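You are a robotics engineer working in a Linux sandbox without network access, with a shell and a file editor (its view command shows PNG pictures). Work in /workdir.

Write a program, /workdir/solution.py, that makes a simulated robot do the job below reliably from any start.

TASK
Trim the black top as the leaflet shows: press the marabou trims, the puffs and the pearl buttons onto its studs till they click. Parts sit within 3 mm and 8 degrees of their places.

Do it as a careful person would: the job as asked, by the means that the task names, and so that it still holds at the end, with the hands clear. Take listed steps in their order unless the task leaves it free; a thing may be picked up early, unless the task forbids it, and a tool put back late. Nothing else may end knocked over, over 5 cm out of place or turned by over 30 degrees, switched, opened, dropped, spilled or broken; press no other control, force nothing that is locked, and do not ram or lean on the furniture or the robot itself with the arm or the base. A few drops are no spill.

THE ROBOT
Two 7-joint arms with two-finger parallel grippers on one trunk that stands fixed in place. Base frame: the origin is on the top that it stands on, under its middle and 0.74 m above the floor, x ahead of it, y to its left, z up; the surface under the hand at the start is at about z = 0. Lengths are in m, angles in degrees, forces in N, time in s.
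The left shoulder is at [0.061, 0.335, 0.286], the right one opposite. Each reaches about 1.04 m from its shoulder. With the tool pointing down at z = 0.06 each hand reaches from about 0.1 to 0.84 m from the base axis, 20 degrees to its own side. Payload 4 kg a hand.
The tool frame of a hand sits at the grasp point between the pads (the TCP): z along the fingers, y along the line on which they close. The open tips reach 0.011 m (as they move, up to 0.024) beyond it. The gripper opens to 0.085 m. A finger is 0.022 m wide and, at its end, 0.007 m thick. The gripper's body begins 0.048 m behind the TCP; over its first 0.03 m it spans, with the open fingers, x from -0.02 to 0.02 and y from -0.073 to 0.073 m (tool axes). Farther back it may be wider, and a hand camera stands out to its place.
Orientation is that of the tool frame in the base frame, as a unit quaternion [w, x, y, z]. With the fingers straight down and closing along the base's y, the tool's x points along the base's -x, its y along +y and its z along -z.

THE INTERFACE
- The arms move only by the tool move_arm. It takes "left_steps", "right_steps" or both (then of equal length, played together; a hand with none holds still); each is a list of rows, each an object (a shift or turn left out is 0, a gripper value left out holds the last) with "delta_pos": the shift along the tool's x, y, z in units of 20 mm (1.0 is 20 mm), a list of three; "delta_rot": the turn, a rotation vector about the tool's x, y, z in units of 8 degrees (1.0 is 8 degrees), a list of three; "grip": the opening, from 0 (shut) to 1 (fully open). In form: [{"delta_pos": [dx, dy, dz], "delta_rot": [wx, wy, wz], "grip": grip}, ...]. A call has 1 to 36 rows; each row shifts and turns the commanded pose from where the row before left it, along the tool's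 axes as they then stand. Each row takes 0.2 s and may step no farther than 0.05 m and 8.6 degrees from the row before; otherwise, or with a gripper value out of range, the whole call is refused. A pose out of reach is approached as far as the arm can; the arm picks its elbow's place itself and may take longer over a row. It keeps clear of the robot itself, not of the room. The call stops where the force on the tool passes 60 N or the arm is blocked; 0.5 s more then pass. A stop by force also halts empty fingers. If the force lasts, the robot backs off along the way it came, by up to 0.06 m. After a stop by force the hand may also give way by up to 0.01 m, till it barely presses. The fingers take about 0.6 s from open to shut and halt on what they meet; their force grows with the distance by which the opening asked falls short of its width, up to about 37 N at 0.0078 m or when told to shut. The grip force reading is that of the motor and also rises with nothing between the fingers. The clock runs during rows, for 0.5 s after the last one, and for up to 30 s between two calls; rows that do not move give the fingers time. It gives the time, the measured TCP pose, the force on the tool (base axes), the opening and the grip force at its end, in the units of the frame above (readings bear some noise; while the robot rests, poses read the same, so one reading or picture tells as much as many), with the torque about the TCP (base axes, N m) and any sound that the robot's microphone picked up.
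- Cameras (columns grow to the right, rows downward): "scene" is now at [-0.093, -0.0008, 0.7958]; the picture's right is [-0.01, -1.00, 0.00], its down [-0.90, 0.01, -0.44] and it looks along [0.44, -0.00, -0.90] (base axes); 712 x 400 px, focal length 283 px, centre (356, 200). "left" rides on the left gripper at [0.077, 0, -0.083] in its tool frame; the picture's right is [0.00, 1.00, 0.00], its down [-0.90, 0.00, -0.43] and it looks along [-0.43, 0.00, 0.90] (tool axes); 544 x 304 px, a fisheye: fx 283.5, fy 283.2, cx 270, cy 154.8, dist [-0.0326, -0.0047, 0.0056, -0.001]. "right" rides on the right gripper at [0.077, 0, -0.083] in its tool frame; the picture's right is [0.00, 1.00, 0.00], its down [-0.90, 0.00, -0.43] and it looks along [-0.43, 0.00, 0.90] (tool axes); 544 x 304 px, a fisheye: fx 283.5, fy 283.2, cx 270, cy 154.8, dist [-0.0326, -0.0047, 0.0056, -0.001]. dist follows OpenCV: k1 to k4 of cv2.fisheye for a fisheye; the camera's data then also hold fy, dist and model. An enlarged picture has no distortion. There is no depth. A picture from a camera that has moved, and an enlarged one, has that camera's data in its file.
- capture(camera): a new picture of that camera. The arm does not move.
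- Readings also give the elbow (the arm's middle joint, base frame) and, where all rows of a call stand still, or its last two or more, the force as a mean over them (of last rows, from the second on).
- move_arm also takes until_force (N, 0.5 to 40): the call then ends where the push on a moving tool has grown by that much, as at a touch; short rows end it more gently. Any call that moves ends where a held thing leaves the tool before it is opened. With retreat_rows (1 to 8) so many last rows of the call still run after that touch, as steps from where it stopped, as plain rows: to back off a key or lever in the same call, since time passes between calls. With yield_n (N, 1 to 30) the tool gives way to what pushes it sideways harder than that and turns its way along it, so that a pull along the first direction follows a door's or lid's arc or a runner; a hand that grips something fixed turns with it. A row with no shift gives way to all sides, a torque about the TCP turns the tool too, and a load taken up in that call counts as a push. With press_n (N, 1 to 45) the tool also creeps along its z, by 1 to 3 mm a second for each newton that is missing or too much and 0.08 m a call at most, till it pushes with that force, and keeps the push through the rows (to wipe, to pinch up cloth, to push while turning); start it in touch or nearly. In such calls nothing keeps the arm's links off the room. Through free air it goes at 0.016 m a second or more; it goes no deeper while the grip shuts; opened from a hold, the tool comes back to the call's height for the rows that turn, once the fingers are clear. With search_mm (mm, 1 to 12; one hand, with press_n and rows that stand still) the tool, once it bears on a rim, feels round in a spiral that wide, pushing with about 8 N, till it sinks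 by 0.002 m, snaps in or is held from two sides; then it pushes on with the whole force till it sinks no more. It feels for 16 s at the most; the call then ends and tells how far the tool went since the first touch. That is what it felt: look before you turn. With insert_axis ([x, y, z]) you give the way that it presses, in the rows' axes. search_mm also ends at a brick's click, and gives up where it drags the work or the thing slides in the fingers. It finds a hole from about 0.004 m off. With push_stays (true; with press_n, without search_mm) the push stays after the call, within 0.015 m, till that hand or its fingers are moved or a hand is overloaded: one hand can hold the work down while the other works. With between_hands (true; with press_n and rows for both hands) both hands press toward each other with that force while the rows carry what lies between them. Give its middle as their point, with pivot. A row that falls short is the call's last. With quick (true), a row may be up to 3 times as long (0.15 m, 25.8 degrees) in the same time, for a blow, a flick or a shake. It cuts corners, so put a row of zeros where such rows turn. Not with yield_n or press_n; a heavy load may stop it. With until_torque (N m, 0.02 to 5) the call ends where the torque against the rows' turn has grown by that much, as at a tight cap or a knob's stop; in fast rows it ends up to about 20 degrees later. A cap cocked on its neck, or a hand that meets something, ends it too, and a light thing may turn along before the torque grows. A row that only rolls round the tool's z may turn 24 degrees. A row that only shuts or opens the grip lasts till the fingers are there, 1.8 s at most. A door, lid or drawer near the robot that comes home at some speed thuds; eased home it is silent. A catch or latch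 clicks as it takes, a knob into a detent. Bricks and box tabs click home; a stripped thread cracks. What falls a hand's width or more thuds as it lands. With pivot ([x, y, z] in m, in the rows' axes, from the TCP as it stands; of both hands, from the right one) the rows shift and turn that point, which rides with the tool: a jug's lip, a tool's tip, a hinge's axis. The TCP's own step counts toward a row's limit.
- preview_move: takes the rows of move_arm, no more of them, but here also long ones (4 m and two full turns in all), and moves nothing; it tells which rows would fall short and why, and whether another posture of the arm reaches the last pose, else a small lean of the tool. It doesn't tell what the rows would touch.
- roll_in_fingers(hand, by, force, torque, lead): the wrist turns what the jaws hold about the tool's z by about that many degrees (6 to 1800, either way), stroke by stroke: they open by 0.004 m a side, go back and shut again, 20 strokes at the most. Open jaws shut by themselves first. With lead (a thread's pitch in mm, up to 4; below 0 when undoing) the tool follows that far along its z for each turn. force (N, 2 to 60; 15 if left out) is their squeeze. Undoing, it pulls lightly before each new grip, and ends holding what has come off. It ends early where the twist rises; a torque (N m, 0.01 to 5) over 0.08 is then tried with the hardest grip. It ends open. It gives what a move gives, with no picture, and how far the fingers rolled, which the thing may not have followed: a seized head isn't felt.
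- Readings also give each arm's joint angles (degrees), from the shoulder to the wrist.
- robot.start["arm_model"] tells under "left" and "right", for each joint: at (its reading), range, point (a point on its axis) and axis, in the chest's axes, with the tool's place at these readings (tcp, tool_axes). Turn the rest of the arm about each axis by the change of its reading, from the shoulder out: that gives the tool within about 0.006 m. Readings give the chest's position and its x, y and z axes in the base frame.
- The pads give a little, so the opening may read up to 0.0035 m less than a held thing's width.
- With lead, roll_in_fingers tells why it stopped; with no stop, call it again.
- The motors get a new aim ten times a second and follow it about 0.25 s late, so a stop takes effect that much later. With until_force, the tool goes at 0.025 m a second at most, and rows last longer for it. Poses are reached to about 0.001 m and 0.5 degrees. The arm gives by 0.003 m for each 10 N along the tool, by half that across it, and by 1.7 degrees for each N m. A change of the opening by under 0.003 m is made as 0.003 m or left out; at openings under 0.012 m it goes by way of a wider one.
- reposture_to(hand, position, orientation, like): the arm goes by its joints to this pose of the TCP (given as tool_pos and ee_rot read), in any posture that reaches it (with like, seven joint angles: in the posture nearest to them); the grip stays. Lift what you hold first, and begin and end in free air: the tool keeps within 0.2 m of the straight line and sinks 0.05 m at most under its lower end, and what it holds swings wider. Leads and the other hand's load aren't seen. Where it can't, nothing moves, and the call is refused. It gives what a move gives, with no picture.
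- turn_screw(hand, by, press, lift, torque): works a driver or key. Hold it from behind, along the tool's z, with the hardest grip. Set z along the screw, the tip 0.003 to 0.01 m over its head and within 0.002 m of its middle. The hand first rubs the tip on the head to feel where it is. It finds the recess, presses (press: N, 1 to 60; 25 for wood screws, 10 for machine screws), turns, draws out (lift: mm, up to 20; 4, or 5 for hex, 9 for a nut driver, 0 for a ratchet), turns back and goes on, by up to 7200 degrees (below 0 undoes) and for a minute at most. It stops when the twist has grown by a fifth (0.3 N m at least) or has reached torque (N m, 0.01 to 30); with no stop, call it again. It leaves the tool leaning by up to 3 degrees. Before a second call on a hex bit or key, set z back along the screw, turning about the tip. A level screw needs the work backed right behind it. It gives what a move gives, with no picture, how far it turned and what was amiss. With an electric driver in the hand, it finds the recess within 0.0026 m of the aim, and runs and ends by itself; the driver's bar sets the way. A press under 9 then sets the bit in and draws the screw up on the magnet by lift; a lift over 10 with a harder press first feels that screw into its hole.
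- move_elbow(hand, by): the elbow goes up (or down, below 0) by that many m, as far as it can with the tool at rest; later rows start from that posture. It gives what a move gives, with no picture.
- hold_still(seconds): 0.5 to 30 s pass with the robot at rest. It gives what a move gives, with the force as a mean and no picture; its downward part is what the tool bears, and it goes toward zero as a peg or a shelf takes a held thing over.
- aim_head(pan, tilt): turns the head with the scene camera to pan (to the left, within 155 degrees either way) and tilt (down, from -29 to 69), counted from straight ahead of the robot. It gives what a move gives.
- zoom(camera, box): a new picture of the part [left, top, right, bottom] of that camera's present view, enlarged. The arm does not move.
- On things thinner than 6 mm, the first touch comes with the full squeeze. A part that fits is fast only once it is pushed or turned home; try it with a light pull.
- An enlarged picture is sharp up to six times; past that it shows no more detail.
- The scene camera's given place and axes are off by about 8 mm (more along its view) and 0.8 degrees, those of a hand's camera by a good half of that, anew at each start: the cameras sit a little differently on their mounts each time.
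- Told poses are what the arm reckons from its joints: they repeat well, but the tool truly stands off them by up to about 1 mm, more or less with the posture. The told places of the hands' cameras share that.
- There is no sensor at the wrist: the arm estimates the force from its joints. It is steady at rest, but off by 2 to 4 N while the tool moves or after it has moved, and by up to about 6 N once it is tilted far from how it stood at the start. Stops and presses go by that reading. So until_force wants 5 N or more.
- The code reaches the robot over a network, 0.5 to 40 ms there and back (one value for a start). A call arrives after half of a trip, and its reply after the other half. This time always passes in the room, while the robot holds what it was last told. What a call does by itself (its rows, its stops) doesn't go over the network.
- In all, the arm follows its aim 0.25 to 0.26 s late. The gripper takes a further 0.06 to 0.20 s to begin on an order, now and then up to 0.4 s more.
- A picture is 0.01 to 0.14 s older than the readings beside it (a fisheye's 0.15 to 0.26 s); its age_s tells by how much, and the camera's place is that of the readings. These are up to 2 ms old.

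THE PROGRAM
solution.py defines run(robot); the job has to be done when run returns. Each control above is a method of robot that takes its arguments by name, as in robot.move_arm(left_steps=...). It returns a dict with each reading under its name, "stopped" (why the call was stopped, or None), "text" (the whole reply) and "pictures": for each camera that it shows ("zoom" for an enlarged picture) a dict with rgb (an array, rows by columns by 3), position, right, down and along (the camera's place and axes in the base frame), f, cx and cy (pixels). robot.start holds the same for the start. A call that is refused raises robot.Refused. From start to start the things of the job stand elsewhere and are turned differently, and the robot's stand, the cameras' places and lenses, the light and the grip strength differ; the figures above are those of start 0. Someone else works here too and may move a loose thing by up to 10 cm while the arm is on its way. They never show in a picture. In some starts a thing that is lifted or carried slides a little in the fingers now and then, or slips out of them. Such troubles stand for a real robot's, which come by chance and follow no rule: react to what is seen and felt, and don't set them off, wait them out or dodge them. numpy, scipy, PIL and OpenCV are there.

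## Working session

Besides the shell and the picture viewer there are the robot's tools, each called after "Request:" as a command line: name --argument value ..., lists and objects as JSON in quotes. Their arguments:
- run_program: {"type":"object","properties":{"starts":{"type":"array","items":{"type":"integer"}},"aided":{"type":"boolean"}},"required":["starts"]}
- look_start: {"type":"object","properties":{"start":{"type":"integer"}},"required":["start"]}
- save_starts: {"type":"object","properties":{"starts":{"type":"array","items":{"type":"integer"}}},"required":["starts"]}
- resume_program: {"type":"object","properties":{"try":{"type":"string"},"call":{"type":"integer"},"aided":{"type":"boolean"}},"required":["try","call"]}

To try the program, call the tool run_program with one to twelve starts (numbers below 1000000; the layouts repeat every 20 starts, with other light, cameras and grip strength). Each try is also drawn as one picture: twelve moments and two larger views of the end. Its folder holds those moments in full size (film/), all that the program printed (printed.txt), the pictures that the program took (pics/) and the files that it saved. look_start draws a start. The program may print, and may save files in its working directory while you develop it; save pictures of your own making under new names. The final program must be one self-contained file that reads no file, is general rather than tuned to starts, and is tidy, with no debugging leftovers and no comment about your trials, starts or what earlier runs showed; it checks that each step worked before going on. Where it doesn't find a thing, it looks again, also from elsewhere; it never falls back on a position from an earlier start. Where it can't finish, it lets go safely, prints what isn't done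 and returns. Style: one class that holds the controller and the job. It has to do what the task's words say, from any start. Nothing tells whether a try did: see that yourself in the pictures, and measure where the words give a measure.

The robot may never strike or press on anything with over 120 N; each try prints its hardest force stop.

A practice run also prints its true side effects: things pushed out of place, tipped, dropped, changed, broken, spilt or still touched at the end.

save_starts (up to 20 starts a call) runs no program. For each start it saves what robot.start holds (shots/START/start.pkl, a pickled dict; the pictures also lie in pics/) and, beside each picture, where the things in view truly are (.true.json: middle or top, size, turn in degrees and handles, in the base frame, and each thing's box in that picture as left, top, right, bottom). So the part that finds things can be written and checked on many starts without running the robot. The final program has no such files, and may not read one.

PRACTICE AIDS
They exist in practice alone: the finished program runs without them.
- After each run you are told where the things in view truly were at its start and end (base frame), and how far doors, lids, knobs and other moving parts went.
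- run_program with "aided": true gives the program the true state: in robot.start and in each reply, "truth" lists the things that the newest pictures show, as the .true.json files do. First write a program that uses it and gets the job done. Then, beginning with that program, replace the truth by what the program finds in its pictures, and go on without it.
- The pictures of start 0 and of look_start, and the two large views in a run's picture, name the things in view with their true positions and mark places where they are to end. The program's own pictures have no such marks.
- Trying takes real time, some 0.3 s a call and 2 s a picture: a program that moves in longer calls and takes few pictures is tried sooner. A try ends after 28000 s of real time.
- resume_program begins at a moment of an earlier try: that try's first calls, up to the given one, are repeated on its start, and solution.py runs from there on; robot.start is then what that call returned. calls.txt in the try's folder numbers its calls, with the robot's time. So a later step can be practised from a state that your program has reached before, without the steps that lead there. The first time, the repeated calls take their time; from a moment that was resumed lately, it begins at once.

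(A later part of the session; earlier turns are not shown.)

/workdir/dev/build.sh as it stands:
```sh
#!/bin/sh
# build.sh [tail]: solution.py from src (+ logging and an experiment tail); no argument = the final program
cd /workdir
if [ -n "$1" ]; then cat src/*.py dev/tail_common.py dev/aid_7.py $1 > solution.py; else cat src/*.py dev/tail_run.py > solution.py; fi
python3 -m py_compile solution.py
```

```bash
cd /workdir; cat src/7_stray.py src/8_job.py dev/tail_run.py dev/aid_11.py dev/aid_8.py dev/tail_common.py
```

```text
    # ------------------------------------------------------------------ parts that have slipped

    def ground_height(self, points):
        """The height of what lies under these points: table, board, cups or parts."""
        local = self.to_board(points * [1, 1, 0])
        bulge = 1 - np.sum(((np.column_stack([local[:, 0], np.abs(local[:, 1])]) - CUP_MIDDLE[:2]) / CUP_HALF[:2]) ** 2, axis=1)
        heights = [(self.off_board(points) < 0) * (BOARD_Z + CUP_HALF[2] * np.sqrt(np.maximum(bulge, 0)))]
        for part in self.parts + self.placed:
            shape = KINDS[part.kind]
            over = self.part_clearance(points * [1, 1, 0] + UP * (part.pos[2] + shape.waist), part) < -0.003
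            heights.append(over * (part.pos[2] + shape.outline[-1][1] - 0.002))
        return np.max(heights, axis=0)

    def rest_line(self, part):
        """The height and the slope of a part's foot where it has come down on uneven ground."""
        steps = np.linspace(0.001, KINDS[part.kind].half + 0.004, 12)[:, None]
        reach = steps * turn("z", part.yaw)[:, 0]
        ahead, behind = self.ground_height(part.pos + reach)[:, None], self.ground_height(part.pos - reach)
        slopes = (ahead - behind) / (steps + steps.T)
        levels = ahead - slopes * steps
        return levels.max(), slopes.flat[levels.argmax()]

    def forget_glimpses(self):
        """Forgets slipped parts that were seen only in part at the board's rim: they may not lie on the table."""
        self.parts = [part for part in self.parts if part.tilt is not None or part.whole > 0.9
                      or self.off_board(self.outline(part)).min() > 0.015]

    def novelty(self, view, before, kind):
        """How surely each pixel shows a part of this kind that is new since an earlier picture, and not a known one."""
        self.read_colours(view)
        now, then = (np.log(cv2.GaussianBlur(shot.rgb.astype(np.float32), (0, 0), 1.5) + 6) for shot in (view, before))
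        change = now - then
        change -= np.median(change[~view.foreign], axis=0)
        known = self.silhouette(view, [self.outline(part) for part in self.parts])
        known = ndimage.binary_dilation(known, iterations=3)
        return np.clip(np.abs(change).max(axis=2) / 0.2, 0, 1) * (view.masks[kind] & ~view.foreign & ~known)

    def find_stray(self, kind):
        """A part that has come to lie on the board or against something, as the head's pictures show it; or None."""
        grid = self.from_board(lattice(np.arange(TABLE_FRONT, 0.4, 0.0015), np.arange(TABLE_RIGHT, 0.65, 0.0015))[..., :2], 0.025)
        evidence = shade = np.zeros(grid.shape[:2], np.float32)
        for view, before in zip(self.overview, self.before):
            seen = self.sample(view, self.novelty(view, before, kind).astype(np.float32), grid)
            bright = self.sample(view, cv2.GaussianBlur(self.brightness(view), (0, 0), 1.0), grid)
            evidence, shade = np.where(np.isnan(seen), evidence, seen), np.where(np.isnan(seen), shade, bright)
        score, part = self.match_shape(kind, grid, [(evidence, -1, -0.002, 1)])
        if score < 0.35:
            return None
        if kind == "black trim":
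            # On the black cloth its shadow is all that is new; the trim itself shows by its dark edge.
            near = ndimage.find_objects(np.int8(np.linalg.norm(grid - part.pos, axis=2) < 0.085))[0]
            level = np.median(shade[self.part_clearance(grid + UP * TRIM.waist, part) < 0])
            shade = np.clip(shade[near] - level, -0.4, 0.25)
            part = self.match_shape(kind, grid[near], [
                (evidence[near], -1, -0.002, 1), (shade, -0.007, -0.003, 3), (shade, -0.0005, 0.002, -3)])[1]
        shape, sides = KINDS[kind], np.array([1, -1])
        pixels = self.project(self.scene_view, part.pos + np.outer(sides * shape.half, turn("z", part.yaw)[:, 0]))
        for _ in range(3):
            level, slope = self.rest_line(part)
            heights = level + sides[:, None] * slope * shape.half + shape.waist + 0.001
            ends = self.on_level(self.scene_view, pixels, heights)
            part = Part(kind, np.r_[ends.mean(axis=0)[:2], level], heading(ends[0] - ends[1]), tilt=None)
        return part

    def rescue(self, part):
        """Takes a stray part, as low down as there is room for the fingers, to where it can be looked at."""
        lowest = max(min(part.pos[2], BOARD_Z), part.pos[2] - 0.008) - 0.007 * (len(self.misses) % 2)
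        levels = np.arange(max(lowest, 0), part.pos[2] + 0.0075, 0.0035)
        plan = self.fetch_plan([replace(part, pos=np.r_[part.pos[:2], level]) for level in levels], self.handy)
        if not plan:
            raise RuntimeError(f"the stray {part.kind} can't be reached")
        self.carry_out(plan)

    # ------------------------------------------------------------------ parts that have toppled

    def lane(self, part):
        """A hand, its posture above a trim, and the side toward which there is room to roll the trim; or None."""
        for hand, side, camera in itertools.product(self.nearer_hands(part.pos), (90, 270), (0, 180)):
            way, rot = turn("z", part.yaw + side)[:, 0], pointing_down(part.yaw + side + camera)
            if min(self.leeway(replace(part, pos=part.pos + way * step), part) for step in np.arange(1, 6) * 0.015) < 0.005:
                continue
            poses = [(part.pos + way * ahead + UP * height, rot) for ahead, height in (
                (0, 0.12), (-0.008, 0.08), (-0.008, 0.033), (0.035, 0.033), (0.08, 0.033), (0.08, 0.08), (0.06, 0.12))]
            q = self.posture(hand, *poses[0]) if self.fingers_fit(poses[2], 0.0, part) else None
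            if q is not None and self.trace(hand, q, poses, 0.0, KEEP) is not None:
                return hand, q, side
        return None

    def touch_top(self, hand, spot, rot):
        """Brings the shut finger tips down on a trim over a spot of the table; returns the height of its top."""
        self.move(hand, spot + UP * (TIP + 0.03), rot)
        if not self.feel(hand, spot + UP * (TIP + 0.009), rot):
            self.withdraw(hand)
            raise RuntimeError("the trim isn't felt where it was seen")
        return self.pose(hand)[0][2] - TIP

    def ease_up(self, hand):
        """Lifts the finger tips off a trim, so slowly that it doesn't spring away."""
        pos, rot = self.pose(hand)
        self.move(hand, pos + UP * 0.014, rot, 0.0008)

    def roll_up(self, part, hand, q, side):
        """Rolls a trim under the finger tips, like a pencil, till its height shows that it stands on its sockets.

        On its back it is lower than upright, and on its side higher. From its back it is tipped by its far edge.
        """
        self.park(self.other(hand))
        self.set_gap(hand, 0)
        self.swing(hand, q)
        camera = heading(self.pose(hand)[1][:, 0]) - part.yaw
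        for _ in range(7):
            part = self.sight(hand, part, 0.03)
            way, rot = turn("z", part.yaw + side)[:, 0], pointing_down(part.yaw + camera)
            excess = self.touch_top(hand, part.pos, rot) - TRIM.outline[-1][1]
            self.ease_up(hand)
            if -0.002 < excess < 0.0013:
                part.tilt = 0
                return self.withdraw(hand)
            ahead, length, descent = (0.013, 0.014, 0.0045) if excess < 0 else (-0.006, 0.032, 0.001)
            self.touch_top(hand, part.pos + ahead * way, rot)
            start = self.pose(hand)[0] - UP * 0.0015
            end = start + length * way - descent * UP
            self.play(hand, self.rows(hand, self.line((start, rot), (end, rot), 0.002)))
            self.ease_up(hand)
            part.pos = part.pos + 0.5 * length * way
            self.move(hand, part.pos + UP * 0.12, rot)
        raise RuntimeError(f"the {part.kind} won't roll upright")

    def viewpoints(self, part):
        """A hand, and its postures that look at a part aslant from all round; None if there is no room for them."""
        for hand in self.nearer_hands(part.pos):
            postures = []
            for side in (0, 120, 240):
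                for pitch, swivel in itertools.product((-22, -10), (0, 15, -15, 30, -30)):
                    rot = pointing_down(side + swivel, pitch)
                    q = self.posture(hand, part.pos + UP * 0.01 - rot @ [-0.01, 0, 0.1], rot)
                    if q is not None and self.clearance(hand, q, FULL_GAP, self.resting[self.other(hand)]) > KEEP:
                        postures.append(q)
                        break
                else:
                    break
            else:
                return hand, sorted(postures, key=lambda q: q[6])
        return None

    def fit_lie(self, views, part):
        """The area of its colour that a round part explains in these views if it lies so, and where it does that best."""
        shape = KINDS[part.kind]
        facing = turn("z", part.yaw) @ turn("y", part.tilt)
        ring = np.array([turn("z", angle)[:, 0] for angle in range(0, 360, 20)])
        body, cap = (np.vstack([ring * radius + UP * (z - shape.outline[-1][1] / 2) for radius, z in rings]) @ facing.T
                     for rings in (shape.body, shape.cap))
        middle = part.pos - UP * np.r_[body, cap][:, 2].min()
        span = np.arange(-0.025, 0.025, 0.0005)
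        grid, area = middle + lattice(span, span), 0.0
        for view in views:
            drawn = self.silhouette(view, [middle + body])
            if cap.mean(axis=0) @ (view.position - middle) > 0:
                drawn &= ~self.silhouette(view, [middle + cap])
            rows, columns = ndimage.find_objects(np.int8(self.silhouette(view, [middle + body, middle + cap])))[0]
            anchor = self.project(view, middle).round().astype(int) - [columns.start, rows.start]
            votes = np.float32(np.where(view.masks[part.kind], 1, -1) * ~view.hidden)
            votes = cv2.filter2D(votes, -1, np.float32(drawn[rows, columns]), anchor=anchor.tolist())
            area += np.nan_to_num(self.sample(view, votes, grid)) * (np.linalg.norm(middle - view.position) / view.f) ** 2
        return area.max(), replace(part, pos=grid.reshape(-1, 3)[area.argmax()] * [1, 1, 0], whole=1.0)

    def inspect(self, part, hand, postures):
        """Looks at a round part from all round, to learn where and which way up it lies."""
        self.park(self.other(hand))
        self.set_gap(hand, FULL_GAP)
        views, shape = [], KINDS[part.kind]
        for q in postures:
            self.swing(hand, q)
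            views.append(self.look(hand, CLOSE))
            self.read_colours(views[-1])
        self.parts.remove(part)
        level = [(0, 0), (0, 180)]
        for lies in (level, level + list(itertools.product(range(0, 360, 12), shape.tilts))):
            area, part = max((self.fit_lie(views, replace(part, yaw=yaw, tilt=tilt)) for yaw, tilt in lies),
                             key=lambda fit: fit[0])
        if area < 1.5 * shape.radius ** 2:
            raise RuntimeError(f"the {part.kind} isn't seen where it lay")
        self.parts = [other for other in self.parts if self.part_clearance(part.pos, other) > 0.002] + [part]
        self.note(f"the {part.kind} lies {'toppled' if part.tilt else 'upright'}")

    def turning(self, part, pose, swing):
        """The tool's poses that lift a toppled round part a little and swing it toward upright."""
        middle = part.pos + UP * (KINDS[part.kind].radius - 0.002)
        rotvecs = np.linspace(0, -swing, 14)[:, None] * turn("z", part.yaw)[:, 1]
        return [(middle + UP * 0.012 + swung @ (pose[0] - middle), swung @ pose[1])
                for swung in Rotation.from_rotvec(rotvecs, degrees=True).as_matrix()]

    def turn_plan(self, part):
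        """A plan to grip a toppled round part with a leaning hand that ends leaning the other way, or None."""
        for (lean, counter), hand, sign in itertools.product(KINDS[part.kind].leans, self.nearer_hands(part.pos), (1, -1)):
            lean, counter = np.multiply((lean, counter), min(part.tilt / 90, 1))
            grasp = self.make_grasp(part.kind, sign * lean, 0, 0, 0.014)
            for pick in sorted(self.stances(hand, grasp, part, grasp.gap, KEEP), key=lambda stance: stance.cost):
                for yaw in (pick.yaw, pick.yaw + 180) if part.tilt == 180 else (part.yaw,):
                    start = self.tool_at(grasp, np.r_[part.pos, pick.yaw])
                    poses = self.turning(replace(part, yaw=yaw), start, lean + counter)
                    pos, rot = poses[-1]
                    if (-rot[2, 2] > np.cos(np.radians(counter + 2))
                            and self.fingers_fit((pos - UP * 0.002, rot), grasp.gap, part)
                            and self.trace(hand, pick.q, poses + [drawn_back(pos, rot, HOVER)], grasp.gap, KEEP) is not None):
                        return SimpleNamespace(hand=hand, grasp=grasp, part=part, pick=pick, yaw=yaw, swing=lean + counter)
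        return None

    def turn_over(self, plan):
        """Grips a toppled round part, swings it toward upright and sets it down again."""
        hand, grasp = plan.hand, plan.grasp
        part = Part(grasp.kind, self.pick(plan)[:3], plan.yaw, tilt=None)
        self.carry(hand, grasp, self.turning(part, self.pose(hand), plan.swing))
        self.set_down(hand, grasp, 0.02)
        self.parts.append(part)

    def handy(self, part):
        """Whether a part could be stood up where it lies, even if it lay a little askew."""
        askew = [replace(part, yaw=part.yaw + swivel) for swivel in (0, -7, 7)]
        if KINDS[part.kind].half:
            return all(map(self.lane, askew))
        return self.viewpoints(part) and (not part.tilt or all(map(self.turn_plan, askew)))

    def stand_up(self, part):
        """One step toward having a part upright: rolls, inspects or turns it, or makes room for that."""
        if KINDS[part.kind].half:
            lane = self.lane(part)
            if lane:
                return self.roll_up(part, *lane)
        elif part.tilt is None:
            viewpoints = self.viewpoints(part)
            if viewpoints:
                return self.inspect(part, *viewpoints)
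        else:
            plan = self.turn_plan(part)
            if plan:
                return self.turn_over(plan)
        plan = self.fetch_plan([part], self.handy)
        if not plan:
            raise RuntimeError(f"there is no room to stand the {part.kind} up")
        return self.carry_out(plan)

    # ------------------------------------------------------------------ the job

    def get_bearings(self):
        """Measures the board, the cameras, the leaflet and the walls."""
        self.find_board()
        self.guess_room()
        self.park(*HANDS)
        boards = []
        for hand in HANDS:
            self.calibrate(hand)
            boards.append(self.board)
            self.park(hand)
        self.board = np.mean(boards, axis=0)
        self.guess_room()
        self.measure_room()
        self.places = [Part(kind, self.from_board(spot, SEAT_Z), self.board[2] + 90)
                       for kind, spots in PLACES.items() for spot in spots]

    def advance(self, place):
        """Does the next thing that is needed to get a part onto a place."""
        kind = place.kind
        if self.astray or not self.loose(kind):
            self.survey()
            self.forget_glimpses()
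            stray = self.find_stray(kind)
            self.astray = stray is not None
            if stray:
                return self.rescue(stray)
        if not self.loose(kind):
            self.search(kind)
        standing = [part for part in self.loose(kind) if part.tilt == 0]
        if standing:
            return self.carry_out(self.make_plan(standing, place))
        if not self.loose(kind):
            self.patience -= 5
            raise RuntimeError(f"no loose {kind} can be found")
        return self.stand_up(max(self.loose(kind), key=lambda part: (part.tilt is not None, part.whole)))

    def recover(self, kind):
        """After a mishap: sets down what a hand still holds, lifts the hands clear and looks over the table."""
        for hand in HANDS:
            pos, rot = self.pose(hand)
            if self.holds(hand) and self.state[hand + "_grip_force"] > 10:
                self.feel(hand, np.r_[pos[:2], TIP], rot, 0.002)
                self.let_go(hand, kind)
                self.dropped.add(kind)
                self.astray = True
            elif pos[2] < 0.08:
                self.withdraw(hand)
        self.survey()

    def fill(self, place):
        """Works at a place till a part has clicked onto it, or too much has gone wrong."""
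        self.survey()
        self.before, self.misses, self.patience = self.overview, [], 12
        for _ in range(30):
            if not self.attempt(self.advance, place):
                self.attempt(self.recover, place.kind)
                self.patience -= 1
            if place in self.placed or self.patience <= 0:
                break

    def work(self):
        if self.attempt(self.get_bearings):
            for place in self.places:
                self.attempt(self.fill, place)
            self.attempt(self.park, *HANDS)
        missing = [kind for kind, spots in PLACES.items() for _ in spots]
        for place in self.placed:
            missing.remove(place.kind)
        print(f"Not done: {', '.join(missing)}." if missing else "All parts have clicked onto their studs.")


def run(robot):
    TopTrimmer(robot).work()
# stress test: the harness lets go of the part at a random moment of the main carry
def run(robot):
    t=instrument(robot)
    rng=np.random.default_rng(int(abs(robot.start['pictures']['scene']['rgb'].astype(int).sum())))
    oc=t.carry; count={}
    def carry(hand,grasp,poses):
        key=len(t.placed)
        if len(poses)>6 and count.get(key,0)<1 and len(poses)!=14 and rng.random()<0.6:
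            count[key]=1
            k=int(rng.integers(2,len(poses)))
            rows=t.rows(hand,poses)[:k+2]
            rows[k-1]['grip']=(t.gap(hand)+0.006)/FULL_GAP
            t.play(hand,rows); t.play(hand,[{}]*2); t.set_gap(hand,0)
            t.note(f"DROP {grasp.kind} at {t.pose(hand)[0]} {k}/{len(poses)} gap {t.gap(hand)}")
            if t.holds(hand): return oc(hand,grasp,poses[k+1:] or poses[-1:])
            try: t.check_hold(hand,grasp)
            finally:
                t.look('scene',(-.8,-.6,.8,.6))
                print('      LIES',[(x['centre'],x['yaw'],x['tilt']) for x in t.last['truth'] or [] if grasp.kind.split()[-1] in x['name'] and 'leaf' not in x['name'] and np.linalg.norm(np.array(x['centre'][:2])-t.pose(hand)[0][:2])<0.12 and not any(np.linalg.norm(p.pos[:2]-x['centre'][:2])<.003 for p in t.placed)],'board',t.board[:2])
        return oc(hand,grasp,poses)
    t.carry=carry
    try: t.work()
    except Exception: print(traceback.format_exc())
    t.save()
def run(robot):
    t=instrument(robot)
    try: t.work()
    except Exception: print(traceback.format_exc())
    t.save()

import pickle
def dsave(name,pic,**k):
    cv2.imwrite(name+'.png',pic['rgb'][...,::-1]); pickle.dump({**pic,**k},open(name+'.pkl','wb'))
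def js(t,h,tag=''):
    L=t.state; print(tag,L[h+'_tool_pos'],'F',L[h+'_wrist_force'],'T',L[h+'_ft_torque'],'gap',L[h+'_finger_gap'],'t',L['t'],[l[:60] for l in L['text'].split('\n') if not any(l.startswith(k) for k in('left','right','t:','chest','head','stops so'))])
def tr(r,name,near):
    for t in r.get('truth',[]):
        if name in t['name'] and np.linalg.norm(np.array(t['centre'][:2])-near[:2])<0.05: print('   truth',t['centre'],t['yaw'],t['tilt'],t['foot_top_z'])
```

```bash
cd /workdir; cat dev/t6.py; cat dev/off.py; sh dev/build.sh dev/aid_11.py
```

```text
# offline planning check on true layouts
from off import *
import time,sys
from multiprocessing import Pool
def setup(s,seed=0):
    t=mk(s); T=truth(s); L=[x for x in T if 'leaf' in x['name']][0]
    bx=min((.266,.316,.366),key=lambda b:abs(L['centre'][0]-.275-b)); by=round(L['centre'][1]/.05+1e-9)*.05
    t.scene_view=t.make_view('scene',t.robot.start['pictures']['scene']); b=t.spot_top(t.scene_view); by=round(b[1]/.05)*.05
    t.board=np.array([bx,by,0.]); t.room=NS(leaflet=np.r_[L['centre'][:2],L['yaw']+90],back=bx+.378,left=by+.644)
    t.out_of_sight=lambda p:np.zeros(len(p))
    for x in T:
        if x is L or 'top' in x['name'].split()[-1]: continue
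        k='button' if 'button' in x['name'] else 'puff' if 'puff' in x['name'] else 'white trim' if x['centre'][1]>by else 'black trim'
        t.parts.append(Part(k,np.r_[x['centre'][:2],0],x['yaw'] if 'trim' in k else 0.))
    t.resting={h:t.robot_balls(h,t.rest_posture(h)) for h in HANDS}
    if seed:
        r=np.random.default_rng(seed*100+s)
        for p in t.parts:
            for _ in range(50):
                a=r.uniform(0,6.3); q=Part(p.kind,p.pos+r.uniform(.04,.1)*np.array([np.cos(a),np.sin(a),0]),p.yaw+r.uniform(-30,30)*('trim' in p.kind))
                o=t.outline(q); o[:,2]=.006
                if t.on_table(o,.01).all() and t.room_clearance(o).min()>.02 and t.obstacle_gaps(o+UP*.01,p).min()>.012: p.pos,p.yaw=q.pos,q.yaw; break
    return t
def one(a):
    s,seed=a; t=setup(s,seed); out=f'{s} n={len(t.parts)} b={t.board[:2]} '; worst=0
    for kind,pl in PLACES.items():
        for xy in pl:
            place=Part(kind,t.from_board(xy,SEAT_Z),90. if 'trim' in kind else 0.)
            t.places.append(place)
            for tries in range(5):
                c=[p for p in t.parts if p.kind==kind]
                if not c: out+=' ?'; break
                t0=time.time()
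                try: P=t.make_plan(c,place)
                except RuntimeError: P=None
                worst=max(worst,time.time()-t0)
                if not P: out+=f' FAIL({kind},{[(p.pos[:2].round(3).tolist(),round(p.yaw)) for p in c]})'; break
                e=Rotation.from_matrix(pointing_down(0).T@P.grasp.rot).as_euler('YXZ',degrees=True).round().astype(int)
                out+=f' {kind[0:2]}{P.hand[0].upper()}{e[0] or ""}'+(f'r{e[1]}' if e[1] else '')+('!!' if P.keep<.006 else '!' if P.keep<.01 else '')
                t.parts.remove(P.part)
                if P.target is place: t.placed.append(place); break
                t.parts.append(P.target); out+='>'
    return out+f' {worst:.1f}s'
if __name__=='__main__':
    seed=int(sys.argv[1]) if len(sys.argv)>1 else 0
    with Pool(2) as p:
        for o in p.imap(one,[(s,seed) for s in range(20)]): print(o,flush=True)
import sys,pickle,json,glob,numpy as np,cv2,importlib
from types import SimpleNamespace as NS
src=''.join(open(f).read() for f in sorted(glob.glob('/workdir/src/*.py')))
S=NS(); g={'__name__':__name__}; exec(compile(src,'src','exec'),g); globals().update({k:v for k,v in g.items() if not k.startswith('__')})
np.set_printoptions(precision=4,suppress=True,linewidth=170)
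def mk(s): return TopTrimmer(NS(start=pickle.load(open(f'/workdir/shots/{s%20}/start.pkl','rb')),Refused=ValueError))
def truth(s):
    th={}
    for c in ('scene','left','right'):
        for t in json.load(open(f'/workdir/shots/{s%20}/pics/000_{c}.true.json'))['things']: th[(t['name'],tuple(t['centre']))]=t
    return list(th.values())
def load(d):
    s=int(d.split('start')[1]); t=mk(s); D=pickle.load(open(d+'/data.pkl','rb')); t.board=D['board']; t.mount=D['mount']
    return s,t,[NS(**v) for v in D['views']],D
```

```bash
cd /workdir/dev; time python3 t6.py; time python3 t6.py 1
```

```text
0 n=11 b=[ 0.316 -0.1  ]  buR buR buR-10> buR whL whR whR-17 blR blR blL10 puL puL 6.4s
1 n=11 b=[0.366 0.2  ]  buR buR buR whL whL17 whLr26!> whL blR blL-10 blL puL puL 2.4s
2 n=11 b=[0.316 0.05 ]  buR buL buR-10 whL whL whL17 blR blR blR puL puL 0.6s
3 n=11 b=[0.266 0.   ]  buR buR10 buL-10> buL whL whL whR-17 blR blR! blL-10> blL puL puR10 10.9s
4 n=11 b=[0.366 0.   ]  buL buL buL whL whL whL blR blR blR-10 puL puL 0.5s
5 n=11 b=[ 0.316 -0.1  ]  buR buR buR10 whL whL whL blR blR blR-17> blL17 puL puR 9.6s
6 n=11 b=[0.366 0.   ]  buR buR buR whL whL whL blR blL blR10 puL puR 0.5s
7 n=11 b=[0.266 0.   ]  buR buR buL whL whL whL-17 blR blL-10! blR-17> blR-17 puL puL 18.6s
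8 n=11 b=[ 0.366 -0.05 ]  buR buR buR whL whL whR blR blL blR-17 puL puL 0.5s
9 n=11 b=[0.366 0.   ]  buR buR buR whL whR whL-17r14> whL blR blR blR puL puL 1.3s
10 n=11 b=[0.366 0.   ]  buR buL buR10 whL whL whR blR blR blRr14> blR puL puR 1.3s
11 n=11 b=[0.366 0.   ]  buR buR buR whL whL whL-10> whL blR blL blRr26!> blR puR puR-10> puL 8.2s
12 n=11 b=[0.366 0.   ]  buR buR buR-10 whL whL whR> whL blR blR blL puL puL-25!> puL 9.5s
13 n=11 b=[0.316 0.05 ]  buR buR buR whL whL whL-17> whL blR blR blL-17> blR puL puL 1.8s
14 n=11 b=[0.316 0.05 ]  buR buL buL-10> buR whL whL whL17 blR blR blR> blR puL puR-10> puL 7.7s
15 n=11 b=[0.366 0.   ]  buR buR buL-10 whL whL whL blR blR blR puL puR 0.6s
16 n=11 b=[0.316 0.   ]  buR buR-10 buL-10 whL whL whL> whL blR blR-10 blR> blR puL puL-10 2.3s
17 n=11 b=[0.316 0.   ]  buR buR buR whL whR whL-25> whL blR blR blL10 puL puR 1.0s
18 n=11 b=[0.316 0.1  ]  buR buR buR whL whL whL blR10 blL blR-10 puL puL10 1.6s
19 n=11 b=[0.366 0.   ]  buR buR buR whL whL whL-17> whL blR blR blL-10 puL puL 1.1s
0 n=11 b=[ 0.316 -0.1  ]  buR buR buR-10 whL> whL whR-10> whL whR-25r-14> whL blR blR blR> blL17 puL puL-10 17.2s
1 n=11 b=[0.366 0.2  ]  buR buR buR whL whL-25> whL whL10> whL blR blR blLr14> blR puL puL-10 2.5s
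2 n=11 b=[0.316 0.05 ]  buR buR buL whL whL whL10 blR blR blR puL puL 0.5s
3 n=11 b=[0.266 0.   ]  buR buR buL10 whL whL whL-35r14> whL blR blR! blL puL puR 28.6s
4 n=11 b=[0.366 0.   ]  buR buL buL whL whL whL blR blR blL-10 puL puL 0.5s
5 n=11 b=[ 0.316 -0.1  ]  buR buR buR whL whL whL blR blR blR-17> blL17 puL puR-10 10.3s
6 n=11 b=[0.366 0.   ]  buR buR buR whL whL whL blR blR blR puL puR-10> puL 9.7s
7 n=11 b=[0.266 0.   ]  buR buR buL whL whL whR-10 blR blL! blR10 puL puL 0.5s
8 n=11 b=[ 0.366 -0.05 ]  buR buR buR whL whL whL-25> whL blR blL blL17 puL puL-10 10.4s
9 n=11 b=[0.366 0.   ]  buR buR buR whL whR whL-10r14> whL blR blR blR> blR puL puL 1.3s
10 n=11 b=[0.366 0.   ]  buR buR buL whL whL whR-17> whL blR blR blR puL puR10 6.3s
11 n=11 b=[0.366 0.   ]  buR buR buR whL whL whL10 blR blR blR> blR puL puR 1.8s
12 n=11 b=[0.366 0.   ]  buR buR buR whL whL whR blR blR blL-10 puL puL-10 0.5s
13 n=11 b=[0.316 0.05 ]  buR buR buL whL whL whR-10> whL blR blR blL-10 puL puL10 4.5s
14 n=11 b=[0.316 0.05 ]  buL buL buR-10> buR whL whL whL-17> whL blR10 blR> blR blR puL puR10 4.9s
15 n=11 b=[0.366 0.   ]  buR buR buL whL whL whL blR blR blR puL puR 0.5s
16 n=11 b=[0.316 0.   ]  buR buR buL whL whL whLr20> whL blR blL blR17 puL puL45> puL 11.7s
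17 n=11 b=[0.316 0.   ]  buR buR buR whL whL whR-10> whL blR blR blL-10> blR puL puR 4.7s
18 n=11 b=[0.316 0.1  ]  buR buR buR whL whL whL blR10 blL blL17 puL puL17 1.1s
19 n=11 b=[0.366 0.   ]  buR buR buL whL whL whL-17 blR blR blL puL puL 0.5s
real	1m23.985s
user	2m44.263s
sys	0m0.150s

real	1m39.636s
user	3m17.477s
sys	0m0.112s
```

Request:
run_program --starts '[25,23,40,49,52,54,27,21]' --aided true

```text
start 25: the program ran to its end; ended at 2015 s after 1203 calls; force stops 0; side effects: none; picture: runs/035_start25/film.png
truly, at the start (base frame, m): marabou trim middle [0.427, 0.262, 0.01], turned -153.0 degrees; marabou trim middle [0.406, 0.33, 0.01], turned -2.0 degrees; marabou trim middle [0.359, 0.151, 0.01], turned -167.0 degrees; marabou trim middle [0.173, -0.405, 0.01], turned 117.0 degrees; marabou trim middle [0.536, -0.532, 0.01], turned 148.0 degrees; marabou trim middle [0.366, -0.405, 0.01], turned 157.0 degrees; marabou puff middle [0.575, 0.227, 0.014], turned -117.0 degrees; marabou puff middle [0.133, 0.138, 0.014], turned 167.0 degrees; pearl button middle [0.479, -0.359, 0.007], turned -105.0 degrees; pearl button middle [0.534, -0.445, 0.007], turned -26.0 degrees; pearl button middle [0.244, -0.502, 0.007], turned 168.0 degrees; trimming leaflet middle [0.598, -0.102, 0.133], turned -91.0 degrees
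truly, at the end (base frame, m): marabou trim middle [0.39, -0.1, 0.032], turned 90.0 degrees; marabou trim middle [0.39, -0.217, 0.032], turned -90.0 degrees; marabou trim middle [0.39, 0.017, 0.032], turned -90.0 degrees; marabou trim middle [0.207, -0.217, 0.032], turned 90.0 degrees; marabou trim middle [0.207, -0.1, 0.032], turned 90.0 degrees; marabou trim middle [0.207, 0.017, 0.032], turned 90.0 degrees; marabou puff middle [0.455, -0.005, 0.037], turned -118.0 degrees; marabou puff middle [0.455, -0.195, 0.037], turned 167.0 degrees; pearl button middle [0.34, -0.1, 0.029], turned -105.0 degrees; pearl button middle [0.297, -0.1, 0.029], turned 12.0 degrees; pearl button middle [0.254, -0.1, 0.029], turned 74.0 degrees
 -0.8]
All parts have clicked onto their studs.
                                                                                                                                                                                                                                                                                                                                                                                                                                                                                                                                                                                                                                                                                                                                                                                                                                                                                                                                                                                                                                                                                                                                                                                                                                                                                                                                                                                                                                                                                                                                                                                                                                                                            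                                                                                                                                                                                                                                                                                                                                                                                                                                                                                                                                                                                                                                                                                                                                                                                                                                                                      .

start 23: the program ran to its end; ended at 1212 s after 734 calls; force stops 0; side effects: none; picture: runs/035_start23/film.png
truly, at the start (base frame, m): marabou trim middle [0.331, 0.443, 0.01], turned 166.0 degrees; marabou trim middle [0.416, 0.33, 0.01], turned -89.0 degrees; marabou trim middle [0.049, 0.205, 0.01], turned -31.0 degrees; marabou trim middle [0.167, -0.313, 0.01], turned 48.0 degrees; marabou trim middle [0.346, -0.343, 0.01], turned -99.0 degrees; marabou trim middle [0.549, -0.355, 0.01], turned -59.0 degrees; marabou puff middle [0.217, 0.302, 0.014], turned -25.0 degrees; marabou puff middle [0.473, 0.277, 0.014], turned -137.0 degrees; pearl button middle [0.297, -0.358, 0.007], turned -170.0 degrees; pearl button middle [0.451, -0.343, 0.007], turned -84.0 degrees; pearl button middle [0.218, -0.418, 0.007], turned -49.0 degrees; trimming leaflet middle [0.539, 0.004, 0.133], turned -91.0 degrees
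truly, at the end (base frame, m): marabou trim middle [0.34, 0.0, 0.032], turned 90.0 degrees; marabou trim middle [0.34, 0.117, 0.032], turned 90.0 degrees; marabou trim middle [0.34, -0.117, 0.032], turned 90.0 degrees; marabou trim middle [0.157, -0.117, 0.032], turned 90.0 degrees; marabou trim middle [0.157, 0.0, 0.032], turned -91.0 degrees; marabou trim middle [0.157, 0.117, 0.032], turned 90.0 degrees; marabou puff middle [0.405, 0.095, 0.037], turned -54.0 degrees; marabou puff middle [0.405, -0.095, 0.037], turned -77.0 degrees; pearl button middle [0.29, 0.0, 0.029], turned -173.0 degrees; pearl button middle [0.204, 0.0, 0.029], turned -161.0 degrees; pearl button middle [0.247, 0.0, 0.029], turned -34.0 degrees
 -0.8]
All parts have clicked onto their studs.
                                                                                                                                                                                                                                                                                                                                                                                                                                                                                                                                                                                                                                                                                                                                                                                                                                                                                                                                                                                                                                                                                                                                                                                                                                                                                                                                                                                                                                                                                                                                                                                                                                                                                 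                                                                                                                                                                                                                                                                                                                                                                                                                                                                                                                                                                                                                                                                                                                                                                                                                                                                 .

start 40: the program ran to its end; ended at 1690 s after 954 calls; force stops 0; side effects: none; picture: runs/035_start40/film.png
truly, at the start (base frame, m): marabou trim middle [0.488, 0.183, 0.01], turned -113.0 degrees; marabou trim middle [0.209, 0.356, 0.01], turned -85.0 degrees; marabou trim middle [0.073, 0.143, 0.01], turned -21.0 degrees; marabou trim middle [0.253, -0.394, 0.01], turned -121.0 degrees; marabou trim middle [0.404, -0.474, 0.01], turned -160.0 degrees; marabou trim middle [0.422, -0.353, 0.01], turned 3.0 degrees; marabou puff middle [0.574, 0.28, 0.014], turned 133.0 degrees; marabou puff middle [0.57, 0.178, 0.014], turned -155.0 degrees; pearl button middle [0.354, -0.411, 0.007], turned 139.0 degrees; pearl button middle [0.492, -0.41, 0.007], turned 142.0 degrees; pearl button middle [0.638, -0.393, 0.007], turned -49.0 degrees; trimming leaflet middle [0.594, -0.1, 0.133], turned -90.0 degrees
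truly, at the end (base frame, m): marabou trim middle [0.39, 0.017, 0.032], turned 90.0 degrees; marabou trim middle [0.39, -0.1, 0.032], turned -90.0 degrees; marabou trim middle [0.39, -0.217, 0.032], turned 90.0 degrees; marabou trim middle [0.207, -0.1, 0.032], turned -90.0 degrees; marabou trim middle [0.207, 0.017, 0.032], turned -90.0 degrees; marabou trim middle [0.207, -0.217, 0.032], turned -90.0 degrees; marabou puff middle [0.455, -0.195, 0.037], turned 134.0 degrees; marabou puff middle [0.455, -0.005, 0.037], turned -45.0 degrees; pearl button middle [0.34, -0.1, 0.029], turned 138.0 degrees; pearl button middle [0.297, -0.1, 0.029], turned 143.0 degrees; pearl button middle [0.672, -0.319, 0.008], turned 157.0 degrees
uff True off [-0.8 -1.  -0.8]
Not done: button.
                                                                                                                                                                                                                                                                                                                                                                                                                                                                                                                                                                                                                                                                                                                                                                                                                                                                                                                                                                                                                                                                                                                                                                                                                                                                                                                                                                                                                                                                                                                                                                                                                                                                        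                                                                                                                                                                                                                                                                                                                                                                                                                                                                                                                                                                                                                                                                                                                                                                                                                                                                          .

start 49: the program ran to its end; ended at 1246 s after 786 calls; force stops 0; side effects: none; picture: runs/035_start49/film.png
truly, at the start (base frame, m): marabou trim middle [0.533, 0.338, 0.01], turned -84.0 degrees; marabou trim middle [0.178, 0.391, 0.01], turned -94.0 degrees; marabou trim middle [0.166, 0.18, 0.01], turned 57.0 degrees; marabou trim middle [0.371, -0.335, 0.01], turned 107.0 degrees; marabou trim middle [0.557, -0.495, 0.01], turned -79.0 degrees; marabou trim middle [0.586, -0.318, 0.01], turned -160.0 degrees; marabou puff middle [0.429, 0.445, 0.014], turned 170.0 degrees; marabou puff middle [0.347, 0.297, 0.014], turned 6.0 degrees; pearl button middle [0.493, -0.321, 0.007], turned -126.0 degrees; pearl button middle [0.523, -0.39, 0.007], turned 59.0 degrees; pearl button middle [0.455, -0.453, 0.007], turned -66.0 degrees; trimming leaflet middle [0.644, 0.0, 0.133], turned -90.0 degrees
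truly, at the end (base frame, m): marabou trim middle [0.44, -0.117, 0.032], turned -90.0 degrees; marabou trim middle [0.44, 0.117, 0.032], turned 90.0 degrees; marabou trim middle [0.44, 0.0, 0.032], turned -90.0 degrees; marabou trim middle [0.257, 0.0, 0.032], turned 90.0 degrees; marabou trim middle [0.257, -0.117, 0.032], turned 90.0 degrees; marabou trim middle [0.257, 0.117, 0.032], turned 90.0 degrees; marabou puff middle [0.505, 0.095, 0.037], turned 180.0 degrees; marabou puff middle [0.505, -0.095, 0.037], turned -2.0 degrees; pearl button middle [0.304, 0.0, 0.029], turned -118.0 degrees; pearl button middle [0.39, 0.0, 0.029], turned 66.0 degrees; pearl button middle [0.347, 0.0, 0.029], turned -61.0 degrees
 -0.6]
All parts have clicked onto their studs.
                                                                                                                                                                                                                                                                                                                                                                                                                                                                                                                                                                                                                                                                                                                                                                                                                                                                                                                                                                                                                                                                                                                                                                                                                                                                                                                                                                                                                                                                                                                                                                                                                                                                                   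                                                                                                                                                                                                                                                                                                                                                                                                                                                                                                                                                                                                                                                                                                                                                                                                                                                               .

start 52: the program ran to its end; ended at 1423 s after 875 calls; force stops 0; side effects: none; picture: runs/035_start52/film.png
truly, at the start (base frame, m): marabou trim middle [0.348, 0.388, 0.01], turned -173.0 degrees; marabou trim middle [0.48, 0.316, 0.01], turned -110.0 degrees; marabou trim middle [0.167, 0.224, 0.01], turned -156.0 degrees; marabou trim middle [0.601, -0.461, 0.01], turned -47.0 degrees; marabou trim middle [0.402, -0.276, 0.01], turned -145.0 degrees; marabou trim middle [0.256, -0.301, 0.01], turned -114.0 degrees; marabou puff middle [0.683, 0.261, 0.014], turned -87.0 degrees; marabou puff middle [0.402, 0.282, 0.014], turned -156.0 degrees; pearl button middle [0.574, -0.323, 0.007], turned 61.0 degrees; pearl button middle [0.61, -0.255, 0.007], turned 75.0 degrees; pearl button middle [0.408, -0.347, 0.007], turned 99.0 degrees; trimming leaflet middle [0.643, 0.004, 0.133], turned -92.0 degrees
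truly, at the end (base frame, m): marabou trim middle [0.44, 0.0, 0.032], turned 90.0 degrees; marabou trim middle [0.44, -0.117, 0.032], turned -90.0 degrees; marabou trim middle [0.44, 0.117, 0.032], turned 90.0 degrees; marabou trim middle [0.257, -0.117, 0.032], turned 90.0 degrees; marabou trim middle [0.257, 0.117, 0.032], turned -90.0 degrees; marabou trim middle [0.257, 0.0, 0.032], turned -90.0 degrees; marabou puff middle [0.505, -0.095, 0.037], turned -118.0 degrees; marabou puff middle [0.505, 0.095, 0.037], turned -111.0 degrees; pearl button middle [0.347, 0.0, 0.029], turned 42.0 degrees; pearl button middle [0.304, 0.0, 0.029], turned 162.0 degrees; pearl button middle [0.39, 0.0, 0.029], turned 99.0 degrees
 -1.7]
All parts have clicked onto their studs.
                                                                                                                                                                                                                                                                                                                                                                                                                                                                                                                                                                                                                                                                                                                                                                                                                                                                                                                                                                                                                                                                                                                                                                                                                                                                                                                                                                                                                                                                                                                                                                                                                                                                                 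                                                                                                                                                                                                                                                                                                                                                                                                                                                                                                                                                                                                                                                                                                                                                                                                                                                                 .

start 54: the program ran to its end; ended at 1731 s after 1051 calls; force stops 0; side effects: none; picture: runs/035_start54/film.png
truly, at the start (base frame, m): marabou trim middle [0.238, 0.47, 0.01], turned 113.0 degrees; marabou trim middle [0.339, 0.368, 0.01], turned -81.0 degrees; marabou trim middle [0.359, 0.504, 0.01], turned 10.0 degrees; marabou trim middle [0.4, -0.185, 0.01], turned 175.0 degrees; marabou trim middle [0.399, -0.261, 0.01], turned -5.0 degrees; marabou trim middle [0.441, -0.394, 0.01], turned 82.0 degrees; marabou puff middle [0.173, 0.339, 0.014], turned 81.0 degrees; marabou puff middle [0.557, 0.316, 0.014], turned -166.0 degrees; pearl button middle [0.541, -0.256, 0.007], turned -45.0 degrees; pearl button middle [0.255, -0.317, 0.007], turned -20.0 degrees; pearl button middle [0.156, -0.296, 0.007], turned 52.0 degrees; trimming leaflet middle [0.595, 0.032, 0.133], turned -90.0 degrees
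truly, at the end (base frame, m): marabou trim middle [0.39, 0.167, 0.032], turned -90.0 degrees; marabou trim middle [0.39, -0.067, 0.032], turned -90.0 degrees; marabou trim middle [0.39, 0.05, 0.032], turned -90.0 degrees; marabou trim middle [0.207, -0.067, 0.032], turned 90.0 degrees; marabou trim middle [0.165, 0.163, 0.01], turned 90.0 degrees; marabou trim middle [0.207, 0.05, 0.032], turned 90.0 degrees; marabou puff middle [0.455, -0.045, 0.037], turned 66.0 degrees; marabou puff middle [0.455, 0.145, 0.037], turned -165.0 degrees; pearl button middle [0.34, 0.05, 0.029], turned -45.0 degrees; pearl button middle [0.254, 0.05, 0.029], turned -42.0 degrees; pearl button middle [0.297, 0.05, 0.029], turned 70.0 degrees
True off [ 0.6  0.2 -1.4]
Not done: black trim.
                                                                                                                                                                                                                                                                                                                                                                                                                                                                                                                                                                                                                                                                                                                                                                                                                                                                                                                                                                                                                                                                                                                                                                                                                                                                                                                                                                                                                                                                                                                                                                                                                                                                              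                                                                                                                                                                                                                                                                                                                                                                                                                                                                                                                                                                                                                                                                                                                                                                                                                                                                    .

start 27: the program ran to its end; ended at 1397 s after 849 calls; force stops 0; side effects: none; picture: runs/035_start27/film.png
truly, at the start (base frame, m): marabou trim middle [0.237, 0.399, 0.01], turned -175.0 degrees; marabou trim middle [0.539, 0.43, 0.01], turned 62.0 degrees; marabou trim middle [0.51, 0.303, 0.01], turned -76.0 degrees; marabou trim middle [0.19, -0.423, 0.01], turned 125.0 degrees; marabou trim middle [0.546, -0.342, 0.01], turned 96.0 degrees; marabou trim middle [0.194, -0.306, 0.01], turned -143.0 degrees; marabou puff middle [0.349, 0.347, 0.014], turned 47.0 degrees; marabou puff middle [0.331, 0.273, 0.014], turned -75.0 degrees; pearl button middle [0.303, -0.308, 0.007], turned 137.0 degrees; pearl button middle [0.409, -0.356, 0.007], turned -45.0 degrees; pearl button middle [0.346, -0.304, 0.007], turned -97.0 degrees; trimming leaflet middle [0.541, -0.007, 0.133], turned -91.0 degrees
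truly, at the end (base frame, m): marabou trim middle [0.34, 0.0, 0.032], turned 90.0 degrees; marabou trim middle [0.34, -0.117, 0.032], turned 90.0 degrees; marabou trim middle [0.34, 0.117, 0.032], turned -90.0 degrees; marabou trim middle [0.157, 0.117, 0.032], turned 90.0 degrees; marabou trim middle [0.157, 0.0, 0.032], turned 90.0 degrees; marabou trim middle [0.157, -0.117, 0.032], turned 90.0 degrees; marabou puff middle [0.405, 0.095, 0.037], turned 66.0 degrees; marabou puff middle [0.405, -0.095, 0.037], turned -75.0 degrees; pearl button middle [0.247, 0.0, 0.029], turned 137.0 degrees; pearl button middle [0.29, 0.0, 0.029], turned -45.0 degrees; pearl button middle [0.204, 0.0, 0.029], turned -87.0 degrees
 -1.6]
All parts have clicked onto their studs.
                                                                                                                                                                                                                                                                                                                                                                                                                                                                                                                                                                                                                                                                                                                                                                                                                                                                                                                                                                                                                                                                                                                                                                                                                                                                                                                                                                                                                                                                                                                                                                                                                                                                                    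                                                                                                                                                                                                                                                                                                                                                                                                                                                                                                                                                                                                                                                                                                                                                                                                                                                              .

start 21: the program ran to its end; ended at 947 s after 564 calls; force stops 0; side effects: none; picture: runs/035_start21/film.png
truly, at the start (base frame, m): marabou trim middle [0.197, 0.482, 0.01], turned -94.0 degrees; marabou trim middle [0.655, 0.481, 0.01], turned 0.0 degrees; marabou trim middle [0.488, 0.612, 0.01], turned -87.0 degrees; marabou trim middle [0.568, -0.185, 0.01], turned 70.0 degrees; marabou trim middle [0.123, 0.044, 0.01], turned -136.0 degrees; marabou trim middle [0.146, -0.175, 0.01], turned -116.0 degrees; marabou puff middle [0.572, 0.545, 0.014], turned 97.0 degrees; marabou puff middle [0.598, 0.628, 0.014], turned -149.0 degrees; pearl button middle [0.353, -0.134, 0.007], turned 85.0 degrees; pearl button middle [0.499, -0.291, 0.007], turned -173.0 degrees; pearl button middle [0.371, -0.061, 0.007], turned -103.0 degrees; trimming leaflet middle [0.637, 0.229, 0.133], turned -88.0 degrees
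truly, at the end (base frame, m): marabou trim middle [0.44, 0.2, 0.032], turned -90.0 degrees; marabou trim middle [0.44, 0.317, 0.032], turned -90.0 degrees; marabou trim middle [0.44, 0.083, 0.032], turned -90.0 degrees; marabou trim middle [0.257, 0.083, 0.032], turned -90.0 degrees; marabou trim middle [0.257, 0.2, 0.032], turned 90.0 degrees; marabou trim middle [0.257, 0.317, 0.032], turned 90.0 degrees; marabou puff middle [0.505, 0.295, 0.037], turned 95.0 degrees; marabou puff middle [0.505, 0.105, 0.037], turned -149.0 degrees; pearl button middle [0.347, 0.2, 0.029], turned 85.0 degrees; pearl button middle [0.39, 0.2, 0.029], turned -173.0 degrees; pearl button middle [0.304, 0.2, 0.029], turned -103.0 degrees
 -2. ]
All parts have clicked onto their studs.
                                                                                                                                                                                                                                                                                                                                                                                                                                                                                                                                                                                                                                                                                                                                                                                                                                                                                                                                                                                                                                                                                                                                                                                                                                                                                                                                                                                                                                                                                                                                                                                                                                                                                  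                                                                                                                                                                                                                                                                                                                                                                                                                                                                                                                                                                                                                                                                                                                                                                                                                                                                .
```

```bash
cd /workdir; cat dev/sum2.py; python3 dev/sum2.py 035 40 | cut -c1-200 | head -70
```

```text
# compact event list
import sys,glob,re
for s in sys.argv[2:]:
    d=glob.glob(f'/workdir/runs/{sys.argv[1]}_start{s}')[0]; print('##',s); last=None; n=0
    for l in open(d+'/printed.txt').read().split('\n'):
        if not l.strip() or re.search(r'truth|\] press|\] studs|\] touch|\] ends|fitted|since the first touch|grip None|seat .* True|slipped out|^ +\.$',l): continue
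        l=re.sub(r'np.float64\((-?\d+)[.\d]*\)',r'\1',l); l=re.sub(r"Part\(kind='.*?', pos=array\((.*?)\), (yaw=-?\d+).*",r'\1 \2',l)
        l=re.sub(r'(\d\.\d{3})\d',r'\1',l); l=re.sub(r' +',' ',l).replace('[ ','[').replace(' 0. ]',']').replace(' keep 0.02','').replace(' along 0.000','').replace('trim','t').replace(' [0. 0.]','').replace('plan: ','').replace(' s]',']')
        l=re.sub(r'board \[.*','',l); l=re.sub(r'-> \[.*?\] PLACE','PLACE',l); l=re.sub(r'^\[(\d+)\.\d',r'[\1',l)
        key=re.sub(r'^\[.*?\]|#\d+','',l)
        if key==last: n+=1; continue
        if n: print(f'   x{n+1}')
        n=0; last=key
        print(l[:150],end=' ' if 'TOP' in l else '\n')
## 40
[78] #15 button [0.490 -0.409] yaw 0 tilt 0.0 PLACE right
[96] DROP button at [0.408 -0.237 0.072] 11/21 gap 0.0
 LIES [([0.429, -0.278, 0.026], 143.0, 0)] 
[101] stray #25 button score 0.91 [0.421, -0.274, 0.021] yaw=0
[101] #25 button [0.421 -0.274 0.021] yaw 0 tilt None -> [0.436 -0.540] spot right
[127] #26 button [0.352 -0.409] yaw 0 tilt 0.0 PLACE right
[165] #33 button [0.636 -0.392] yaw 0 tilt 0.0 -> [0.356 -0.420] spot right [-10. 0.] along 0.007
[189] DROP button at [0.599 -0.406 0.073] 3/19 gap 0.0
 LIES [([0.641, -0.377, 0.007], -22.0, 0)] 
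[198] stray #42 button score 0.07 None
[198] #42 button [0.639 -0.377] yaw 0 tilt None -> [0.356 -0.420] spot right [-25. 0.] along 0.012
[214] grip the fingers didn't get gap 0.0 force 34.3
[218] the fingers didn't get the button
[224] #47 button [0.645 -0.375] yaw 0 tilt None -> [0.356 -0.420] spot right [-35. 0.] along 0.015
[239] grip the fingers didn't get gap 0.0 force 35.2
[243] the fingers didn't get the button
[268] the button lies upright
[268] #55 button [0.442 -0.544] yaw 0 tilt 0 PLACE right
[313] stray #65 button score 0.07 None
[313] search #65 button
[381] there is no room to stand the button up
   x12
[540] #109 white t [0.490 0.183] yaw 68 tilt 0.0 PLACE left
[564] DROP white t at [0.398 -0.180 0.077 ] 26/30 gap 0.0
 LIES [([0.409, -0.137, 0.03], -96.0, 2)] 
[571] stray #119 white t score 0.95 [0.410, -0.142, 0.021] yaw=83
[571] #119 white t [0.410 -0.142 0.021] yaw 84 tilt None -> [0.397 0.179] spot right
[601] #120 white t [0.073 0.143] yaw 160 tilt 0.0 PLACE right
[638] #127 white t [0.210 0.357] yaw 95 tilt 0.0 PLACE right [-17. 0.] along 0.003
[671] DROP white t at [0.365 -0.037 0.076] 27/33 gap 0.0
 LIES [([0.352, -0.001, 0.039], 54.0, 11)] 
[676] stray #137 white t score 1.00 [0.348, -0.000, 0.033 ] yaw=55
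[676] #137 white t [0.348 -0.000 0.025 ] yaw 56 tilt None -> [0.437 0.259] spot right along 0.042
[711] #138 white t [0.402 0.180] yaw 175 tilt None -> [0.317 0.219] spot left
[760] TOP 19.0 [765] #140 white t [0.436 0.261] yaw 146 tilt 0 PLACE left
[818] TOP 18.9 [823] #148 white t [0.316 0.222] yaw 129 tilt 0 PLACE left
[842] DROP white t at [0.353 0.119 0.075] 7/15 gap 0.0
 LIES [([0.337, 0.166, 0.01], 118.0, 0)] 
[848] stray #158 white t score 0.94 [0.338, 0.165,] yaw=122
[848] #158 white t [0.338 0.165] yaw 123 tilt None -> [0.357 0.179] spot left
[890] TOP 18.8 [896] #160 white t [0.358 0.178] yaw 168 tilt 0 PLACE left
[938] #168 black t [0.403 -0.474] yaw 20 tilt 0.0 PLACE right
[981] #176 black t [0.422 -0.352] yaw 4 tilt 0.0 PLACE right
[1000] DROP black t at [0.267 -0.170 0.075] 14/21 gap 0.0
 LIES [([0.293, -0.202, 0.038], 58.0, 12)] 
[1008] stray #186 black t score 1.00 [0.293, -0.202 , 0.029] yaw=59
[1008] #186 black t [0.293 -0.202 0.021] yaw 59 tilt None -> [0.396 -0.380] spot right [10. 0.] along 0.023
[1044] #187 black t [0.251 -0.394] yaw 59 tilt 0.0 PLACE left [10. 0.] along -0.002
[1111] TOP 18.6 [1116] #195 black t [0.397 -0.379] yaw 15 tilt 0 -> [0.356 -0.420] spot right
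[1155] #197 black t [0.356 -0.420] yaw 105 tilt 0.0 PLACE left [17. 0.] along -0.003
[1180] DROP black t at [0.228 -0.244 0.074] 13/17 gap 0.0
 LIES [([0.252, -0.277, 0.03], -84.0, 2)] 
[1188] stray #207 black t score 0.99 [0.252, -0.276, 0.021] yaw=98
[1188] #207 black t [0.252 -0.276 0.021] yaw 99 tilt None -> [0.356 -0.420] spot left [17. 0.] along -0.028
[1241] TOP 18.5 [1246] #209 black t [0.356 -0.421] yaw 144 tilt 0 -> [0.357 0.219] spot right
[1288] #211 black t [0.357 0.219] yaw 144 tilt 0.0 PLACE left
[1341] #219 puff [0.571 0.178] yaw 0 tilt 0.0 PLACE left
[1365] DROP puff at [0.427 -0.122 0.085] 27/33 gap 0.0
 LIES [([0.456, -0.087, 0.035], -16.0, 159)] 
[1375] stray #229 puff score 0.83 [0.455, -0.087, 0.021] yaw=0
[1375] #229 puff [0.455 -0.087 0.021] yaw 0 tilt None -> [0.397 0.179] spot right
[1403] #230 puff [0.576 0.281] yaw 0 tilt 0.0 PLACE left
[1476] the puff lies toppled
[1476] turn: #240 puff [0.401 0.182] yaw 0 tilt 180 swing 76 left [38. 0.]
[1538] the puff lies toppled
[1538] turn: #244 puff [0.408 0.189] yaw 60 tilt 135 swing 76 left [38. 0.]
[1598] the puff lies upright
[1598] #248 puff [0.400 0.176] yaw 0 tilt 0 PLACE left
[1619] DROP puff at [0.417 0.122 0.085] 4/13 gap 0.0
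```

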